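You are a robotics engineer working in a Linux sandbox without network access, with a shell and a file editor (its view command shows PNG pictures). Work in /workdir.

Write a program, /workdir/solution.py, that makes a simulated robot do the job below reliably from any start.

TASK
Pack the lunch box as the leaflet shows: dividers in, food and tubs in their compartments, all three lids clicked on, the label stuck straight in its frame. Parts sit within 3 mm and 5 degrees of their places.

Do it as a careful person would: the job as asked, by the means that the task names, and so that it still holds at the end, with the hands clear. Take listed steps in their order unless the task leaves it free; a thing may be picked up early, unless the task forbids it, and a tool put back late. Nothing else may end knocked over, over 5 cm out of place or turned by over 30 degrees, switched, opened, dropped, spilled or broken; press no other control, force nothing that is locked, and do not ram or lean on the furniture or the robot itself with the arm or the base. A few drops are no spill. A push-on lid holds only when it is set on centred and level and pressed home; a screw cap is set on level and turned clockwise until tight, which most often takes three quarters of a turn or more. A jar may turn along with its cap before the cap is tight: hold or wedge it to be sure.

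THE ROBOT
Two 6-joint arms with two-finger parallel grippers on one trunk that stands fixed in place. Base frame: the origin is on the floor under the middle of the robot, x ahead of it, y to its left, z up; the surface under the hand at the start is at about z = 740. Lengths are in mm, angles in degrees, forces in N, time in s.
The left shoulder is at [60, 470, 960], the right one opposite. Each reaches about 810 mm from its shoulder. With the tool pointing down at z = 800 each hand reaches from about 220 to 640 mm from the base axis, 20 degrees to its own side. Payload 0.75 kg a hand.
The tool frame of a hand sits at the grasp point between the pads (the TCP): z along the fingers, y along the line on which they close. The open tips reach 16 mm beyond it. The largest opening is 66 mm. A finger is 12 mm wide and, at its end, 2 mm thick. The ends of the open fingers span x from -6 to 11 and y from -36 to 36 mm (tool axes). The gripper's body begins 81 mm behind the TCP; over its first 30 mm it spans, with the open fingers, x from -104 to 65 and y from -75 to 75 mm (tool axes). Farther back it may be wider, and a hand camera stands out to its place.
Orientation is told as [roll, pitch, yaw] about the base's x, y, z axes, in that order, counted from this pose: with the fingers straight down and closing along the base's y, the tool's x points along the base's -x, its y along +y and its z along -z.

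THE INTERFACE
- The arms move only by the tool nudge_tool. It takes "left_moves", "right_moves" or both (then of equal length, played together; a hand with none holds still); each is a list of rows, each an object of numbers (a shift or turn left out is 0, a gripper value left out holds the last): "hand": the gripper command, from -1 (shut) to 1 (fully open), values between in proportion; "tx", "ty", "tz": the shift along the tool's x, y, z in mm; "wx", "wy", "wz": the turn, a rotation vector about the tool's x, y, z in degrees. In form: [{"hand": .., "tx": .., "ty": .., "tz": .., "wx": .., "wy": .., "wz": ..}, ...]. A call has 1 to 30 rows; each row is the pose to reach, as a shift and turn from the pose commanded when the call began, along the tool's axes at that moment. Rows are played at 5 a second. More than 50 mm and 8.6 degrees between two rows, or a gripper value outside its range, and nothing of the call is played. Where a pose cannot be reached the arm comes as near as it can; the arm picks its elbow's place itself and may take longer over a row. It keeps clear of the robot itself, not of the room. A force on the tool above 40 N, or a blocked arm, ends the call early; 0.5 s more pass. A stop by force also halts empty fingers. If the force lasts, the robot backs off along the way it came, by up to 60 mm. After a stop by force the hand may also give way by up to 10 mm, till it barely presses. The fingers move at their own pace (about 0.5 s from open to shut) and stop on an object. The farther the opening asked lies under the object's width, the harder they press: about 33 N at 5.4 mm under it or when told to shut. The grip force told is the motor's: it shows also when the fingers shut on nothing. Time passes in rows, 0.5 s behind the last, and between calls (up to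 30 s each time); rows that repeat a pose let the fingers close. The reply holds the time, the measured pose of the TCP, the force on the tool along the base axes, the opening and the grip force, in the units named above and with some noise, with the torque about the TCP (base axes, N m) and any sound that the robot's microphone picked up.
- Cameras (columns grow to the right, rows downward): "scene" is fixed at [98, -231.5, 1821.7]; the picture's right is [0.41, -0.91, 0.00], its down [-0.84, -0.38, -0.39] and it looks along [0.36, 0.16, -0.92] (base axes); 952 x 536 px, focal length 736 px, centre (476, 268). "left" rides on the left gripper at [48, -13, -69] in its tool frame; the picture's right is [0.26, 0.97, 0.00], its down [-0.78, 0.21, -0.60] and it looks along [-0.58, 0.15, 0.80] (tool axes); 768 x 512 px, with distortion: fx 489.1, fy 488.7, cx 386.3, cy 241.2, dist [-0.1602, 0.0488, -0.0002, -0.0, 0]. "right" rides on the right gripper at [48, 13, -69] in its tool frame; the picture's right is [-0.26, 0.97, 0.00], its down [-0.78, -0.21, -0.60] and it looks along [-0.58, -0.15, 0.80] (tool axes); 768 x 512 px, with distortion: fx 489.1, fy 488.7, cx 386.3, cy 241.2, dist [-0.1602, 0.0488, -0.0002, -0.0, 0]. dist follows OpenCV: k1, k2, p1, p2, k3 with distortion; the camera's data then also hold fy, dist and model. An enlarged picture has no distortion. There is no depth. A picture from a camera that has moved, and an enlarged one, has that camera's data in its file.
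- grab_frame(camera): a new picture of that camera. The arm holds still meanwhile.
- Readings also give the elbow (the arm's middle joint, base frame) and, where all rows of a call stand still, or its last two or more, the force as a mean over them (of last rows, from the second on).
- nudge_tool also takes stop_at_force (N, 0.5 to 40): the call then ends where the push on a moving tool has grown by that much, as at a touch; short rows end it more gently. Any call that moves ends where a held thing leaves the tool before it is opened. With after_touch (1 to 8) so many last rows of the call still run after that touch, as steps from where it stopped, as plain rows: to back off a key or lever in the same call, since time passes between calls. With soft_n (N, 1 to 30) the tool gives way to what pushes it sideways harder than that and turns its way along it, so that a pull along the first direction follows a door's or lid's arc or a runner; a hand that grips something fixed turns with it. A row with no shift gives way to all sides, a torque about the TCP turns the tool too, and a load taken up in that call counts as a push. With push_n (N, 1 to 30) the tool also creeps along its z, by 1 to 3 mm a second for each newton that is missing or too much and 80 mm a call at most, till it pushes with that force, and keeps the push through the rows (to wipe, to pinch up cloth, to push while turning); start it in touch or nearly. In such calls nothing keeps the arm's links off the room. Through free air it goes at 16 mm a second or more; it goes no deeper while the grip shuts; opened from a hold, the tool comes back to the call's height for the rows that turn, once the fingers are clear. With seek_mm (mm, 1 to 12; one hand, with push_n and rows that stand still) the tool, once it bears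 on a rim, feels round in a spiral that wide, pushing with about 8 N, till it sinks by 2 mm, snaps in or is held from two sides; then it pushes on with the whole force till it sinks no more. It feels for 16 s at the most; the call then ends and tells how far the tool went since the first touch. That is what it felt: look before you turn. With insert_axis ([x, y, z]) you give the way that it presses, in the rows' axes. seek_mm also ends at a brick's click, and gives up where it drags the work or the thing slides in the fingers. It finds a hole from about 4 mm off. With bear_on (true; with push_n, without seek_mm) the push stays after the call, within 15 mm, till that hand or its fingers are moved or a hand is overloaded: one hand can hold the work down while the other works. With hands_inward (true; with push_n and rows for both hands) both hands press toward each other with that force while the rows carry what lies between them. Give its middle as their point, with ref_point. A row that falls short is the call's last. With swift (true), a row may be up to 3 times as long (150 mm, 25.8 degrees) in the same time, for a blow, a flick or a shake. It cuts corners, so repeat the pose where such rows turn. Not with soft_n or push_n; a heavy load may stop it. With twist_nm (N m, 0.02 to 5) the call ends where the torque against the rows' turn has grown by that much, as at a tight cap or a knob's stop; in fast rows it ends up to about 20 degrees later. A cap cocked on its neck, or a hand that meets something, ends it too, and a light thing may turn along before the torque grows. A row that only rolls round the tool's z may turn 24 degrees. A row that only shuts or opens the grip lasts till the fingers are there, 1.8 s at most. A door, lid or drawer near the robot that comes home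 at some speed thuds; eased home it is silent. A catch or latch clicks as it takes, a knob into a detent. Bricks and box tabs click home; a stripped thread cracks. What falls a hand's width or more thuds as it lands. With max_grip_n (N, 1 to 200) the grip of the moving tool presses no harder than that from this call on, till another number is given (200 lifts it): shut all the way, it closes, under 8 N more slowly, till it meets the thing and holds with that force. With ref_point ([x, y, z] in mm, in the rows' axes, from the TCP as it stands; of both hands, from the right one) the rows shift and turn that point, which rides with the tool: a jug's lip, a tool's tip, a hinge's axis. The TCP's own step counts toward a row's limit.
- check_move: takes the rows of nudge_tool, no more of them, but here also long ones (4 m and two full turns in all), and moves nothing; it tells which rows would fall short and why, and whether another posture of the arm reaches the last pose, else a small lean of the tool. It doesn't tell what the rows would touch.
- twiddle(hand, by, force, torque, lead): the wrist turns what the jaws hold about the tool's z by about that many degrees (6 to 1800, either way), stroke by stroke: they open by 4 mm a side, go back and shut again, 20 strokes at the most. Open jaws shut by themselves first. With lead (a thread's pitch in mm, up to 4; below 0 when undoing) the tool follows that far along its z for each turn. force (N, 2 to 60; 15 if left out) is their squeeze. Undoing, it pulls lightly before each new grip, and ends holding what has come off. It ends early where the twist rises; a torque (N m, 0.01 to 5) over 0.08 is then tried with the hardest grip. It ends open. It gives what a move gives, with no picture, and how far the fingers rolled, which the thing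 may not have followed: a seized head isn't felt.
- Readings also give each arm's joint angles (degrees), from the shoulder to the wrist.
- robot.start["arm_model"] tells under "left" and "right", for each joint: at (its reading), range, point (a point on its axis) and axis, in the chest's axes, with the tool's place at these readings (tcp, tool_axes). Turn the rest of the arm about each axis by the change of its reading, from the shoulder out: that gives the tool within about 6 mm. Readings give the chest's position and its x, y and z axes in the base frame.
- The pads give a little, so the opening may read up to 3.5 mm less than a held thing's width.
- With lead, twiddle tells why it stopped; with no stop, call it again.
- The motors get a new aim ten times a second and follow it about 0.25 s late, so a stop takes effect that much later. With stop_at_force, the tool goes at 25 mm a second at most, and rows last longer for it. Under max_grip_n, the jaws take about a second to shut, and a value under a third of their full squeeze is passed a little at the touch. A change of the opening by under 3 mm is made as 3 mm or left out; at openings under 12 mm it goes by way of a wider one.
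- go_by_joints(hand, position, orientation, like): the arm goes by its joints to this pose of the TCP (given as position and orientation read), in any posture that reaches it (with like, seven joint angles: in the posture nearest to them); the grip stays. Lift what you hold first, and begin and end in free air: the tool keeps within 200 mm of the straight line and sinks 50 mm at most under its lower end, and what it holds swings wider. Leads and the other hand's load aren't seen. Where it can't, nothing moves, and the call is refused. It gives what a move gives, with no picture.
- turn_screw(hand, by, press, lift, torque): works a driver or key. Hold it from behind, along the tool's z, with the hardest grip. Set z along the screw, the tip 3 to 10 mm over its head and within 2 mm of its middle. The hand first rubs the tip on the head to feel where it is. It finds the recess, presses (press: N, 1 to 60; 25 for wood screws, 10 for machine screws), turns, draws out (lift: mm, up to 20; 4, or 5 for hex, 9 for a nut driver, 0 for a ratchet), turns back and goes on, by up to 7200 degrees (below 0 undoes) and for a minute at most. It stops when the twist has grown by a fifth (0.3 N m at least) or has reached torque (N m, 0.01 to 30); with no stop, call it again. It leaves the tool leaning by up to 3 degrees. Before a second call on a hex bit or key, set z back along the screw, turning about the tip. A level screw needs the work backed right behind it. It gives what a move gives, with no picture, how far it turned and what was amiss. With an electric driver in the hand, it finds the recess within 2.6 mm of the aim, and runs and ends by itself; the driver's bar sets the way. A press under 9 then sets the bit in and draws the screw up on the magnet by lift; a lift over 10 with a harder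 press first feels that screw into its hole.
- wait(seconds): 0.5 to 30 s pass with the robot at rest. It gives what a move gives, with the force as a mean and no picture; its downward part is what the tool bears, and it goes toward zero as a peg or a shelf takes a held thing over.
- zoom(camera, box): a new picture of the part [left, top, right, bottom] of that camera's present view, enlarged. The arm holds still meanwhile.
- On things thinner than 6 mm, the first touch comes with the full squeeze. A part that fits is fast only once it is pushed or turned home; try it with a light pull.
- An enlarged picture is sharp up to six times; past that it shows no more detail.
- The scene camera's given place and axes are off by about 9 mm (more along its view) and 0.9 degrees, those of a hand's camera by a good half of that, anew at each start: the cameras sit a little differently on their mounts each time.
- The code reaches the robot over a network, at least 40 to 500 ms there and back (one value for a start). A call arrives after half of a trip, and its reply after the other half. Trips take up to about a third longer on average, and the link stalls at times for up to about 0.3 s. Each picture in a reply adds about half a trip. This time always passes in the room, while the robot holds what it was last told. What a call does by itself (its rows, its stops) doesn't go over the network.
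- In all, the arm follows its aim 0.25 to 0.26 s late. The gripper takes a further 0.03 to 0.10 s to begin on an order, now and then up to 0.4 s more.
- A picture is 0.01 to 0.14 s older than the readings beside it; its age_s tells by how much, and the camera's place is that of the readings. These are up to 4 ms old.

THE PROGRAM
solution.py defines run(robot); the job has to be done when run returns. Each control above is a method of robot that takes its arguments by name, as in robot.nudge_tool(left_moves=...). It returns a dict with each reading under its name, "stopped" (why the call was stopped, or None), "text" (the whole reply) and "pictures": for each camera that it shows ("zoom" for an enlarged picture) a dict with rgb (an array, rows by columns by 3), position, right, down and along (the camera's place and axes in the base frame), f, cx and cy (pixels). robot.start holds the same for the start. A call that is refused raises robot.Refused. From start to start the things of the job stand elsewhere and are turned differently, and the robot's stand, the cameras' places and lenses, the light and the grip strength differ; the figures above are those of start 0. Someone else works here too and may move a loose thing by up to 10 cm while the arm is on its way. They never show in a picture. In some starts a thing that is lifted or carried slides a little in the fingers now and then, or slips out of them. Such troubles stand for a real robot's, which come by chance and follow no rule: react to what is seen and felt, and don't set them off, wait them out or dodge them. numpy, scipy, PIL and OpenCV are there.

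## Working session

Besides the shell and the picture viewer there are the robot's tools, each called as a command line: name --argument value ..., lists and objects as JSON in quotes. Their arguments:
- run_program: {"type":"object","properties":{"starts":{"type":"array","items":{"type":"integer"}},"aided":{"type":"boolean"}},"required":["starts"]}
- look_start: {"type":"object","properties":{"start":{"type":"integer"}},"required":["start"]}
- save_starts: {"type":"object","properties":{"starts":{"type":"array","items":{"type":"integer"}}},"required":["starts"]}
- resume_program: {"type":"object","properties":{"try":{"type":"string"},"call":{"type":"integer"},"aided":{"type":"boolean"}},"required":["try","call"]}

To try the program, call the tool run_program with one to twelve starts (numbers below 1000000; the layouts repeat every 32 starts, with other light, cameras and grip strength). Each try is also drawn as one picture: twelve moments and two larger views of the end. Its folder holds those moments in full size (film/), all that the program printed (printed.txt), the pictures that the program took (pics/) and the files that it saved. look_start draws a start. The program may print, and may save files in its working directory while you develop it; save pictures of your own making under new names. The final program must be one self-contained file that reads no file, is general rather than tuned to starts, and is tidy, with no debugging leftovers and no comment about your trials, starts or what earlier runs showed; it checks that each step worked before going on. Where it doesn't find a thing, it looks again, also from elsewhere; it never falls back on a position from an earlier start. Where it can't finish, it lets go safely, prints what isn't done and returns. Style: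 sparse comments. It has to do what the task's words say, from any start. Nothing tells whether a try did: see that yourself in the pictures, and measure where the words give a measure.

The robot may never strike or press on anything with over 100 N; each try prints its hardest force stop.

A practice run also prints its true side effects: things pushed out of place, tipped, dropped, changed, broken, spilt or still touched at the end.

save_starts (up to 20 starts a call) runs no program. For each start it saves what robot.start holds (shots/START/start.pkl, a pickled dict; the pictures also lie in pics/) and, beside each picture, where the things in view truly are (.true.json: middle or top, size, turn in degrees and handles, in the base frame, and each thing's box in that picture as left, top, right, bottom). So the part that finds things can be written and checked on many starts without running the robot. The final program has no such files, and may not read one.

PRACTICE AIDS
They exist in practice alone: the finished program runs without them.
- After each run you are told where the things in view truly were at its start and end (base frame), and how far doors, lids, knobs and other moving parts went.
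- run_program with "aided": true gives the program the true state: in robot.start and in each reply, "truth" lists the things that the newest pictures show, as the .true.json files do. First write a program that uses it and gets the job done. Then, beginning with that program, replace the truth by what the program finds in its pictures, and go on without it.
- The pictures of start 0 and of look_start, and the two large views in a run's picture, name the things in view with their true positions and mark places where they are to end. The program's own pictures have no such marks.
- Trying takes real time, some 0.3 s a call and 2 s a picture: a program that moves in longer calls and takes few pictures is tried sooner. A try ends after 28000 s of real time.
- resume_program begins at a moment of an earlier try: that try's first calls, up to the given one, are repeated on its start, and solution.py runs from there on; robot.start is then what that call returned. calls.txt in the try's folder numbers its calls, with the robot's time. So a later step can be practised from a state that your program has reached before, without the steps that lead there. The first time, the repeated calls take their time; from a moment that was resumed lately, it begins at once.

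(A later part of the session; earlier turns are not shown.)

```bash
cd /workdir && cat src/20_arm.py && cat src/60_cell.py
```

```text
# ---------------------------------------------------------------- arms

JOINTS = [0, 1, 3, 4, 5, 6]
# Half the play that friction leaves between a joint and its command, in degrees.
PLAY = np.array([0.27, 0.7, 0.48, 0.08, 0.18, 0.38])
# The share of it that a joint has to be led by while the others move too.
LEAD = np.array([0.9, 1.0, 0.72, 1.0, 1.0, 1.0])
# The joints' stiffness in N m a degree.
STIFFNESS = np.array([0.75, 4.6, 4.0, 0.4, 0.65, 0.3])
# Where an arm may wait, swung outward: drawn in, or with the elbow out too.
RESTS = np.array([[swing, -25.0, 113, 0, 92, 0] for swing in range(-15, -116, -10)]
                 + [[swing, 15.0, 85, 0, 80, 0] for swing in range(-55, -116, -10)])
OPENING = 66.0


class Arm:
    """One arm. Poses are true ones unless called told; joint angles are as read."""

    def __init__(self, robot, side):
        self.robot, self.side = robot, side
        model = robot.start["arm_model"][side]
        points = np.array(model["point"], float)
        self.sense = 1 if model["axis"][0][2] > 0 else -1
        self.shoulder = points[1] + np.round(robot.start["chest position"])
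        self.upper, self.fore = norm(points[3] - points[1]), norm(points[5] - points[3])
        self.hand = norm(model["tcp"] - points[5])
        elbow = points[3] - points[1]
        self.crook = np.degrees(np.arctan2(elbow @ heading(self.sense * model["at"][0]), elbow[2])) - model["at"][1]
        self.limits = np.array(model["range"], float)[JOINTS]
        self.offset = self.calibrated = np.zeros(6)
        self.base = Pose()
        self.snaps = 0
        self.read(robot.start)
        self.command = self.sent = self.q.copy()
        self.told_mount = self.told(self.q).inv() * told_pose(robot.start["pictures"][side])
        self.mount = self.told_mount
        self.play = PLAY.copy()
        self.white = np.ones(3)
        self.gap = OPENING

    def told(self, q):
        swing = rz(self.sense * q[0])
        fore = swing @ ry(q[1] + q[2])
        R = fore @ rz(self.sense * q[3]) @ ry(q[4]) @ rz(self.sense * q[5])
        upper = swing @ ry(q[1] + self.crook)
        return Pose(self.shoulder + self.upper * upper[:, 2] + self.fore * fore[:, 2] + self.hand * R[:, 2], R)

    def told_joints(self, pose, near):
        """The joint angles nearest to near, and by how far the wrist stays inside the arm's reach."""
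        wrist = pose.p - self.hand * pose.R[:, 2] - self.shoulder
        span = norm(wrist)
        spare = self.upper + self.fore - span
        span = np.clip(span, 50, self.upper + self.fore - 0.01)
        lift = np.degrees(np.arccos((self.upper ** 2 + span ** 2 - self.fore ** 2) / (2 * self.upper * span)))
        bend = np.degrees(np.arccos((span ** 2 - self.upper ** 2 - self.fore ** 2) / (2 * self.upper * self.fore)))
        swing = bearing(wrist)
        shoulder = np.degrees(np.arctan2(norm(wrist[:2]), wrist[2])) - lift - self.crook
        elbow = bend + self.crook
        M = (rz(swing) @ ry(shoulder + elbow)).T @ pose.R
        options = []
        for s in (1, -1):
            roll = bearing(s * M[:2, 2])
            pitch = s * np.degrees(np.arccos(np.clip(M[2, 2], -1, 1)))
            spin = bearing(((rz(roll) @ ry(pitch)).T @ M)[:, 0])
            options.append(np.array([self.sense * swing, shoulder, elbow, self.sense * roll, pitch, self.sense * spin]))
        return min(options, key=lambda q: abs(wrap(q[3] - near[3]))), spare

    def forward(self, q):
        return self.base * self.told(q + self.offset)

    def joints(self, pose, near=None, spare=8.0, margin=4.0):
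        """Joint angles for a pose, or None where it is out of reach."""
        q, left = self.told_joints(self.base.inv() * pose, np.zeros(6) if near is None else near)
        q = q - self.offset
        inside = (q > self.limits[:, 0] + margin) & (q < self.limits[:, 1] - margin)
        return q if left >= spare and inside.all() else None

    def read(self, reply):
        roll, pitch, yaw = reply[self.side + "_orientation"]
        pose = Pose(reply[self.side + "_position"], rz(yaw) @ ry(pitch) @ rx(roll) @ DOWNWARD)
        angles = np.array(reply[self.side + "_joint angles"], float)[JOINTS]
        self.q = self.told_joints(pose, angles)[0] if abs(angles[4]) > 8 else angles
        self.width = reply[self.side + "_width"]
        self.force = np.array(reply[self.side + "_ft_force"], float)
        self.snaps += "snap" in str(reply.get("heard"))
        self.reply = reply

    @property
    def pose(self):
        return self.forward(self.q)

    def play_at(self, q):
        """The shoulder's friction grows with its load."""
        wrist = self.upper * np.sin(np.radians(q[1] + self.crook)) + self.fore * np.sin(np.radians(q[1] + q[2]))
        return self.play * [1, 0.2 + 0.8 * abs(wrist) / 450, 1, 1, 1, 1]

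    def send(self, commands, gap=None, **options):
        """Plays joint commands as rows. Returns whether all were played."""
        if gap is not None:
            self.gap = gap
        steps, last = [], self.command
        for command in commands:
            change = self.told(last).to(self.told(command))
            n = int(max(norm(change[:3]) / 45, norm(change[3:]) / 8)) + 1
            steps += [last + (command - last) * k / n for k in range(1, n + 1)]
            last = command
        over = next((k for k, q in enumerate(steps) if q[4] * self.command[4] < 0), None)
        if over is None:
            return self.play_rows(steps, gap, options)
        bent = [k for k, q in enumerate(steps) if abs(q[4]) > 8]
        before = max([k for k in bent if k < over], default=-1)
        after = min([k for k in bent if k >= over], default=len(steps) - 1)
        return (self.play_rows(steps[:before + 1], gap, options) and self.flip_wrist(steps[before + 1:after + 1])
                and self.send(steps[after + 1:], gap, **options))

    def flip_wrist(self, steps):
        """Passes the stretched wrist, where rows don't say which way it shall bend."""
        q, pose = steps[-1], self.told(steps[-1])
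        M = pose.R @ DOWNWARD
        angles = np.degrees([np.arctan2(M[2, 1], M[2, 2]), -np.arcsin(M[2, 0]), np.arctan2(M[1, 0], M[0, 0])])
        try:
            self.read(self.robot.go_by_joints(hand=self.side, position=pose.p.tolist(), orientation=angles.tolist(),
                                              like=np.insert(q, 2, 0.0).tolist()))
        except self.robot.Refused:
            self.play_rows(steps, None, {})
        done = not self.reply["stopped"] and np.abs(self.q - q).max() < 20
        self.command = q.copy() if done else self.q.copy()
        return done

    def play_rows(self, steps, gap, options):
        for first in range(0, len(steps), 30):
            base, rows = self.told(self.command).inv(), []
            for command in steps[first:first + 30]:
                step = base * self.told(command)
                row = dict(zip(("tx", "ty", "tz", "wx", "wy", "wz"), map(float, np.r_[step.p, rotvec(step.R)])))
                rows.append(row if gap is None else dict(row, hand=float(np.clip(2 * gap / OPENING - 1, -1, 1))))
            reply = self.robot.nudge_tool(**{self.side + "_moves": rows}, **options)
            self.read(reply)
            if reply["stopped"] or "out of reach" in reply["text"]:
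                self.command = self.q.copy()
                return False
            self.command = self.sent = steps[first:first + 30][-1].copy()
        return True

    def track(self, path, gap=None, free=True, **options):
        """Follows joint angles, leading each joint by its play. In free air the lead is checked against the readings."""
        lead, last, commands = self.command - self.q, self.q, []
        lead = np.clip(lead, -self.play_at(last), self.play_at(last))
        for q in path:
            lead = lead + (np.sign(q - last) * LEAD * self.play_at(q) - lead) * np.minimum(1, np.abs(q - last) / 0.06)
            commands.append(q + lead)
            last = q
        start = self.q
        done = self.send(commands, gap, **options)
        if done and free:
            play, lag = self.play_at(self.q), self.command - self.q
            sliding = (np.abs(self.q - start) > 0.1) & (np.abs(lead) > 0.9 * LEAD * play)
            self.command = self.q + np.where(sliding, (lag + lead) / 2, np.clip(lag, -1.2 * play, 1.2 * play))
        return done

    def line(self, goal, speed=120.0, near=None):
        """Joint angles along a straight line, from here or from the posture near, easing in and out."""
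        path, near = [], self.q if near is None else near
        start = self.forward(near)
        change = start.to(goal)
        for part in eased(max(norm(change[:3]) / speed, norm(change[3:]) / (speed / 4))):
            near = self.joints(start.nudged(change * part), near, 0.5 if part > 0.999 else -3.0, 0.0)
            if near is None:
                raise OutOfReach(self)
            path.append(near)
        return path

    def go(self, *goals, speed=120.0, gap=None, **options):
        path = []
        for goal in goals:
            path += self.line(goal, speed, path[-1] if path else None)
        return self.track(path, gap, **options)

    def arc(self, start, end, lift=0.0):
        """Joint angles along a way by the joints, on which the shoulder lifts by some degrees."""
        seconds = max(norm(self.forward(start).p - self.forward(end).p) / 200, np.abs(end - start).max() / 38, lift / 8)
        hump = lift * np.array([0, -1, 0, 0, 1, 0])
        return [start + (end - start) * part + hump * np.sin(np.pi * min(part, 1)) ** 0.6 for part in eased(seconds)]

    def swing(self, q, gap=None):
        return self.track(self.arc(self.q, q), gap)

    def settle(self, goal, within=0.8, point=(0, 0, 0), height=1.2, turn=0.8, patience=10):
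        """Corrects in free air until a point of the tool is where the goal has it; the demands ease with each try.

        Joints that have arrived are left in the middle of their play, where they keep still.
        """
        target = self.joints(goal, self.q, 0.5, 0.0)
        if target is None:
            raise OutOfReach(self)
        stuck = np.zeros(6)
        for k in range(patience + 9):
            start, play, at = self.q, self.play_at(self.q), self.pose(point)
            error, slack = goal(point) - at, 1 + 0.07 * k + 0.2 * max(0, k - patience)
            if max(norm(error[:2]) / within, abs(error[2]) / height, norm(self.pose.to(goal)[3:]) / turn) <= slack:
                return
            J = np.column_stack([(self.forward(start + step)(point) - at) / 0.01 for step in 0.01 * np.eye(6)])
            miss = target - start
            miss[3:] *= np.abs(miss[3:]) > 0.6 * turn
            rest = error - J @ miss
            miss[:3] += np.linalg.solve(J[:, :3].T @ J[:, :3] + 2 * np.eye(3), J[:, :3].T @ rest)
            effect = np.linalg.norm(J * np.array([1 / within, 1 / within, 1 / height])[:, None], axis=0)
            sense = np.sign(miss) * (np.abs(miss) * np.maximum(effect, 1 / turn) > 0.4)
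            lead = np.maximum(sense * (self.command - start) + 0.25 * play * (stuck == sense), 0.6 * play)
            if not self.send([start + 0.8 * miss * np.abs(sense) + sense * np.minimum(lead, 2.2 * play)]):
                raise Mishap("the %s hand was stopped" % self.side)
            stuck = sense * (sense * (self.q - start) < 0.3 * np.abs(miss))

    def rest(self, goal, within, point, height, turn, patience):
        """Settles and lets the joints go slack, unless that keeps moving the tool off again."""
        for attempt in range(4):
            self.settle(goal, within, point, height, turn, patience)
            before = self.pose(point)
            if attempt < 3:
                self.relax()
            error = goal(point) - self.pose(point)
            if norm(self.pose(point) - before) < 1 or max(norm(error[:2]) / within, abs(error[2]) / height) < 1.5:
                return

    def pressing(self, q, point, force):
        """The command under which a point of the tool, held up in the posture q, pushes straight down with this force."""
        lever = np.array([self.forward(q)(point)[2] - self.forward(q + step)(point)[2] for step in 0.01 * np.eye(6)])
        lever = np.degrees(lever / 0.01) / 1000
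        return q + force * lever / STIFFNESS + self.play_at(q) * np.clip(lever / 0.03, -1, 1)

    def feel_play(self):
        """Measures the joints' play by moving them to and fro."""
        home, lags = self.command.copy(), []
        for sense in (1, -1, 1):
            goal = home + sense * 2.0 * np.array([1, -1, 1, 1, -1, 1])
            self.send([self.command + (goal - self.command) * part for part in np.linspace(0.1, 1, 10)])
            lags.append(self.command - self.q)
        first = (lags[0] + lags[2]) / 2
        felt = np.abs(first - lags[1]) / 2 / (self.play_at(self.q) / self.play)
        self.play = np.clip((felt + PLAY) / 2, 0.6 * PLAY, 1.3 * PLAY)
        self.command = self.command - (first + lags[1]) / 2

    def set_gap(self, gap, force=200.0, slack=True):
        """Opens or shuts the fingers. Unless its joints go slack first, the arm creeps on toward its command."""
        if slack:
            self.relax()
        self.send([self.command], gap, max_grip_n=force)
        return self.width

    def relax(self):
        self.send([self.q.copy()])

    def picture(self):
        picture = self.robot.grab_frame(camera=self.side)["pictures"][self.side]
        if abs(self.q[4]) > 8:
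            self.q = self.told_joints(told_pose(picture) * self.told_mount.inv(), self.q)[0]
        return picture


def eased(seconds):
    """Parts of a way, one a row, for a move that would take this long at its top speed."""
    if seconds <= 0.2:
        return np.array([1.0]) if seconds < 0.05 else np.array([0.7, 1.0])
    ramp = [0.3, 0.65] if seconds > 0.6 else [0.5]
    tail = [0.7, 0.42, 0.2, 0.07] if seconds > 0.6 else [0.5, 0.15]
    steps = np.array(ramp + [1.0] * max(0, int(np.ceil(5 * seconds - sum(ramp) - sum(tail)))) + tail)
    return np.cumsum(steps) / steps.sum()


# ---------------------------------------------------------------- seeing and moving

# Where to look first: the middle and half size of a part of the table, counted from the box.
ZONES = [((235, 0), (115, 250), (LONG, SHORT)), ((-40, 365), (150, 195), (CROQUETTE, RIB, BITE, ROLL)),
         ((195, 210), (225, 135), (SAUCE, RADISH, TUB_LID)), ((215, 445), (205, 125), (SAUCE, RADISH, TUB_LID)),
         ((85, -295), (200, 120), (LABEL, BIG_LID))]
CARRY = TABLE + 64
FLOORS = {LONG: 6.0, SHORT: 6.0, CROQUETTE: FLOOR, RIB: FLOOR, BITE: FLOOR, ROLL: FLOOR, LABEL: 75.5}


class Cell:
    """The robot with its calibrated cameras, and what it knows of the things."""

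    def __init__(self, robot, things):
        self.robot, self.things = robot, things
        self.right, self.left = self.arms = [Arm(robot, "right"), Arm(robot, "left")]
        self.scene_pose = told_pose(robot.start["pictures"]["scene"])
        self.scene_white = np.ones(3)
< truncated lines 290-376 >
...        self.travel(arm, posture, level=CARRY + 15)
            except Mishap as mishap:
                dbg("   mishap", mishap)
                continue

    def masked(self, view, own=None):
        for arm in self.arms:
            for part in arm_parts(arm, arm.q)[:4 if arm is own else None]:
                view.hide(part, 5 if own else 4 * view.pixels_per_mm(part[0]))
        if not own:
            dark = cv2.morphologyEx(np.uint8(view.rgb.max(2) < 0.62 * view.brightness), cv2.MORPH_CLOSE, np.ones((11, 11)))
            view.hidden &= cv2.dilate(dark, np.ones((7, 7))) > 0
        return view

    def covering(self, arm, q, points):
        """The share of these points that the arm would hide from the scene camera."""
        view = copy.copy(self.wide)
        view.pose, view.hidden = self.scene_pose, np.zeros(view.grey.shape, bool)
        for part in arm_parts(arm, q):
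            view.hide(part, 2)
        return 1 - view.shows(points).mean()

    def scene(self, centre=None, half=None):
        """The scene camera's view, enlarged round a place if one is given; arms at rest make way for that."""
        if centre is not None:
            for arm in self.arms:
                if np.abs(RESTS - arm.q).max(1).min() < 4:
                    self.park(arm, centre, half)
            uv = np.clip(self.wide.project(spread(centre, half), self.scene_pose), 0, self.wide.size)
            if np.ptp(uv, axis=0).min() > 20:
                reply = self.robot.zoom(camera="scene", box=[int(v) for v in np.r_[uv.min(0), uv.max(0)]])
                view = View(reply["pictures"]["zoom"], self.scene_pose, self.scene_white)
                return self.masked(view)
        self.wide = View(self.robot.grab_frame(camera="scene")["pictures"]["scene"], self.scene_pose, self.scene_white)
        return self.masked(self.wide)

    def glance(self, arm):
        picture = arm.picture()
        return self.masked(View(picture, arm.pose * arm.mount, arm.white), arm)

    def trimmed_glance(self, arm, *covers):
        """A glance, after which the arm's offsets suit its present posture by what it sees of the rim and the dividers."""
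        view = self.glance(arm)
        blocked, start = view.hidden.copy(), view.pose
        for points in covers:
            view.hide(points, 10)
        red, grey = (cv2.GaussianBlur(image, (0, 0), 1.0) for image in
                     (vividness(view.rgb, 1, view.brightness) / 0.3, view.grey / (0.08 * view.brightness)))
        marks = [(grey, rim_outline(self.box.pose, start.p))]
        for thing in self.things:
            if thing.slotted:
                edges = silhouette(thing.kind.hull, thing.pose.inv()(start.p), 3.0)
                marks.append((red, placed(thing.pose, edges[:, edges[0, :, 2] > 30])))
            elif thing.box:
                view.hide(thing.pose(thing.kind.hull), 8)
        parts = [(view, image, 0.25, lambda y, outline=outline: placed(start * (arm.forward(arm.q + y) * arm.mount).inv(), outline))
                 for image, outline in marks]
        sigma = np.array([0.12, 0.1, 0.12, 0.25, 0.25, 0.25])
        x, _, hits, in_sight = fit_edges(parts, sigma, (20, 10, 5, 3), slack=2.0)
        dbg("   trim", arm.pose.to(arm.forward(arm.q + x)), hits, in_sight)
        if hits > max(25, 0.25 * in_sight) and norm(x / sigma) < 7:
            arm.offset = arm.offset + x
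        view.pose, view.hidden = arm.pose * arm.mount, blocked
        return view

    def scene_on_box(self, box):
        """Where the scene camera is if the box stands as given, or None."""
        close, fits = rim_ridges(self.scene(box.p, 160), box), []
        rim = placed(box, LUNCH_BOX.outline(box, close.pose.p))
        for guess in best_shifts(close, rim, 48, 3.0, range(-60, 61, 15)):
            close.pose = guess
            fits.append(fit_camera(close, close.grey, rim, 0.01, (12, 6, 3, 2, 2), [9, 9, 16, 0.5, 0.5, 0.7]))
        pose, _, hits, in_sight = max(fits, key=lambda fit: fit[2] - 5 * (fit is not fits[0]))
        dbg("   scene", self.scene_pose.to(pose), hits, in_sight)
        return pose if hits > 0.8 * max(in_sight, 200) else None

    def calibrate(self):
        for shift, part in ((0, 1), (0, 0.6), (-130, 0.6), (130, 0.6), (0, 1)):
            for arm in self.arms:
                self.park(arm, BOX_AREA[0] + [0, shift, 0], part * BOX_AREA[1])
            box = find_box(self.scene())
            before = box and self.scene_on_box(box)
            if not before:
                continue
            self.scene_white = table_tint(self.wide, box)
            # The camera's place is told better than its aim.
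            offset = (self.scene_pose.p - before.p) * [1, 1, 0]
            box, before = box.shifted(offset), before.shifted(offset)
            self.scene_pose = before
            self.box.put(box)
            calibration, agreed = Calibration(self.arms, box), True
            for arm in self.arms:
                agreed = calibration.run(arm) and agreed
                self.park(arm)
            dbg("calibration", calibration.x, np.linalg.norm(calibration.errors(calibration.x), axis=1), calibration.apply(calibration.x), [a.play for a in self.arms])
            after = self.scene_on_box(box)
            rim = box(RIM[0])
            if agreed and after and np.abs((before.inv()(rim) - after.inv()(rim))[:, :2]).max() < 1.5:
                self.box.put(calibration.box)
                self.home = calibration.box.p
                self.scene_pose = calibration.box * box.inv() * after
                return
        raise Failed("the cameras couldn't be calibrated on the box")

    def taken(self, kind, pose, by):
        """Whether another thing is known to stand there."""
        others = [thing for thing in self.things
                  if thing.pose and thing is not by and not thing.slotted and abs(thing.pose.p[2] - pose.p[2]) < 15]
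        return any(Solid(thing.pose, *thing.kind.half, 100, thing.kind.corner).distance(pose.p + 20 * UP)
                   < max(10, kind.half[1] / 3) for thing in others)

    def sight(self, view, thing, candidates):
        """The first of a search's candidates that is free and fits the thing's outline, or None."""
        for score, pose in candidates[:8]:
            pose = score > 0.22 and not self.taken(thing.look, pose, thing) and thing.look.traced(view, pose)
            if pose:
                return pose
        return None

    def resight(self, view, thing, reach, turn):
        """Corrects the pose of a thing that stands about where it did. Returns whether it is seen."""
        pose = self.sight(view, thing, search(view, thing.look, thing.pose.p, reach, thing.pose.p[2], thing.pose.yaw, turn, True))
        if pose:
            thing.put(Pose(pose.p, thing.pose.R) if thing.kind.round or not turn else pose, thing.box)
        return bool(pose)

    def resight_box(self, view, reach, turn, enough=0.78):
        """The same for the box, which is known by thin bright lines and more likely than not stands where it did."""
        kind, before = self.box.kind, self.box.pose
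        view = rim_ridges(view, before) if kind is LUNCH_BOX else view.ridges(5, before.p)
        guesses = [before] + [pose for _, pose in search(view, kind, before.p, reach, TABLE, before.yaw, turn)[:3]]
        fits = [fit_pose(kind, guess, [view], reach=2.5) for guess in guesses]
        pose, fitting, visible = max(fits, key=lambda fit: fit[1] * (fit[2] > 0.2) - norm(fit[0].p - before.p) / (20 * reach))
        dbg("      sight box", pose.p, "%.1f score 1 fit %.2f vis %.2f" % (pose.yaw, fitting, visible), truth_of("cream"))
        if fitting > 0.78 and visible > 0.2:
            self.box.put(standing(*pose.p[:2], TABLE, pose.yaw))
        return fitting > enough and visible > 0.2

    def box_view(self):
        return self.scene(*self.box_area())

    def track_box(self):
        """A close view of the box; finds it anew if it has been moved."""
        for attempt in range(4):
            view = self.box_view()
            if self.resight_box(view, 12, 4):
                return view
            for arm in self.arms * (attempt == 1):
                self.park(arm)
            self.resight_box(self.scene(self.box.pose.p, 260), 130, 50)
        raise Failed("the box isn't to be found")

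    @property
    def overhead(self):
        return looks_down(self.scene_pose.p, self.home)

    def inside_view(self):
        """Tracks the box and returns a view into it from above."""
        view = self.track_box()
        for _ in range(0 if self.overhead else 2):
            above = self.overlook(self.box.pose.p, 395, self.box.pose.yaw)
            seen = above and sight_rim(above, self.box.pose, 24, 1.5)
            dbg("   above", above and seen and above.pose.to(seen[0]))
            if seen:
                above.pose = seen[0]
                return above
        return view

    def floor_at(self, p):
        for pose, half in ((self.box.pose, BOX), (self.tray, TRAY)):
            if pose and (np.abs(pose.inv()(p))[:2] < half[:2]).all():
                return TABLE + FLOOR
        return TABLE

    def seek(self, view, thing, centre, half):
        """Looks for a lost thing in a view. Returns whether it is found."""
        kind, yaw = thing.kind, thing.last.yaw if thing.last else -90
        floor = TABLE + FLOORS.get(kind, 0.0) * (kind in (LONG, SHORT, LABEL))
        if kind is BIG_LID and norm(centre[:2] - self.box.pose.p[:2]) < 130:
            floor = TABLE + BOX[2] - 2.5
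        pose = self.sight(view, thing, search(view, kind, centre, half, floor, yaw))
        if not pose:
            return False
        sight = pose(UP * kind.level) - view.pose.p
        pose = pose.shifted(sight * (max(floor, self.floor_at(pose.p)) - floor) / sight[2])
        inside = (np.abs(self.box.pose.inv()(pose.p))[:2] < BOX[:2]).all()
        thing.put(pose, self.box if inside else None)
        return True

    def overlook(self, centre, distance=320, yaw=None):
        """A hand camera's view of a place from above, or None. What lies along yaw shows between the fingers."""
        target, points = np.r_[centre[:2], TABLE], hand_points(OPENING)
        for lean, arm in itertools.product((0, 8, 16, 28, 42), sorted(self.arms, key=lambda arm: norm(arm.shoulder - target))):
            outward = bearing(target - arm.shoulder)
            R = rz(outward + (wrap(yaw - outward, 180) if yaw is not None else 0)) @ ry(-lean) @ rz(-90) @ DOWNWARD
            tool = Pose(target, R) * Pose([-arm.mount.p[1], 0, -distance]) * arm.mount.inv()
            if reach_cost(arm, tool, 0) and clearance([tool], points, self.solids() + self.leaflet)[0] > 25:
                try:
                    self.travel(arm, tool, gap=OPENING)
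                    return self.glance(arm)
                except Mishap:
                    return None
                finally:
                    self.park(arm)
        return None

    def lookouts(self, thing):
        """Views of where a thing was last seen and of where its kind is laid out, each with its rectangle of the table."""
        areas = [(thing.last.p[:2], np.array([130, 130]))] if thing.last else []
        areas += [(self.home[:2] + shift, np.add(half, 60)) for shift, half, kinds in ZONES if thing.kind in kinds]
        by_scene = ((self.scene(centre, half + thing.kind.half[0]), centre, half) for centre, half in areas)
        by_hand = ((self.overlook(centre + half * corner), centre + half * corner, 0.7 * half)
                   for centre, half in areas for corner in [(0, 0), *itertools.product((-0.45, 0.45), repeat=2)])
        return itertools.chain(*(by_scene, by_hand)[::1 if self.overhead else -1])

    def find(self, thing):
        for arm in self.arms:
            self.park(arm)
        if not any(view and self.seek(view, thing, centre, half) for view, centre, half in self.lookouts(thing)):
            raise Failed("the %s isn't to be found" % thing.kind.name)

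    def find_lost(self):
        for thing in self.things:
            if not thing.pose:
                self.find(thing)

    def update(self, thing):
        """Makes sure of where a loose thing and its neighbours stand; if it is lost, they may have gone with it."""
        last = thing.pose or thing.last
        centre, yaw = last.p, None if thing.kind.round else last.yaw
        view = not self.overhead and self.overlook(centre, 320, yaw) or self.scene(centre, 130)
        for other in self.things:
            if other.pose and not other.box and norm((other.pose.p - centre)[:2]) < 110:
                if other.shown(view) > 0.9 and not self.resight(view, other, 6 if self.overhead else 14, 4):
                    other.lose()
        self.find_lost()

    def survey(self):
        for shift, half, kinds in ZONES:
            centre, half = self.home[:2] + shift, np.array(half, float)
            view = self.scene(centre, half + 25)
            for kind in kinds:
                missing = [thing for thing in self.of_kind(kind) if not thing.pose]
                candidates = missing and search(view, kind, centre, half, TABLE + FLOORS.get(kind, 0.0), -90,
                                                30 if isinstance(kind, Divider) else 90)
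                for thing in missing:
                    thing.put(self.sight(view, thing, candidates))
        self.furnish()
        self.find_lost()
        self.furnish()

    def furnish(self):
        """Places the tray, the rack, the leaflet and the dispenser by the things that they hold."""
        food = [thing.pose.p[:2] for thing in self.of_kind(CROQUETTE, RIB, BITE, ROLL) if thing.pose]
        if len(food) > 4:
            centre, size, angle = cv2.minAreaRect(np.float32(food))
            self.tray = standing(*centre, TABLE, angle + 90 * (size[0] < size[1]))
        dividers = [thing.pose for thing in self.of_kind(LONG, SHORT) if thing.pose]
        dividers = dividers or [standing(*self.home[:2] + ZONES[0][0], TABLE, -90)]
        middle, back = np.mean([pose.p for pose in dividers], 0), max(pose.p[0] for pose in dividers) + 60
        self.fixtures = [Solid(standing(*middle[:2], TABLE, dividers[0].yaw), 72, 50, 17)]
        self.leaflet = [Solid(Pose([back, middle[1], TABLE], ry(15)) * Pose([50, 0, 0]), 50, 270, 320)]
        label = self.of_kind(LABEL)[0]
        if label.pose:
            if label.pose.R[0, 1] < 0:
                label.put(label.pose * Pose(R=rz(180)))
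            self.fixtures.append(Solid(label.pose * Pose([0, 53, TABLE - label.pose.p[2]]), 59, 55, 75))


def spread(centre, half):
    """Points all over a rectangle of the table, on it and as high as the box."""
    return block(*(np.linspace(-h, h, 13) for h in np.broadcast_to(half, 2)), (0, 60)) + np.r_[centre[:2], TABLE]


def surface(kind):
    """Points on a thing's surface."""
    if len(kind.hull) > 8:
        return kind.hull[::2]
    return block(*(np.linspace(-h, h, int(h / 8) + 2) for h in kind.half), (0, kind.height))
```

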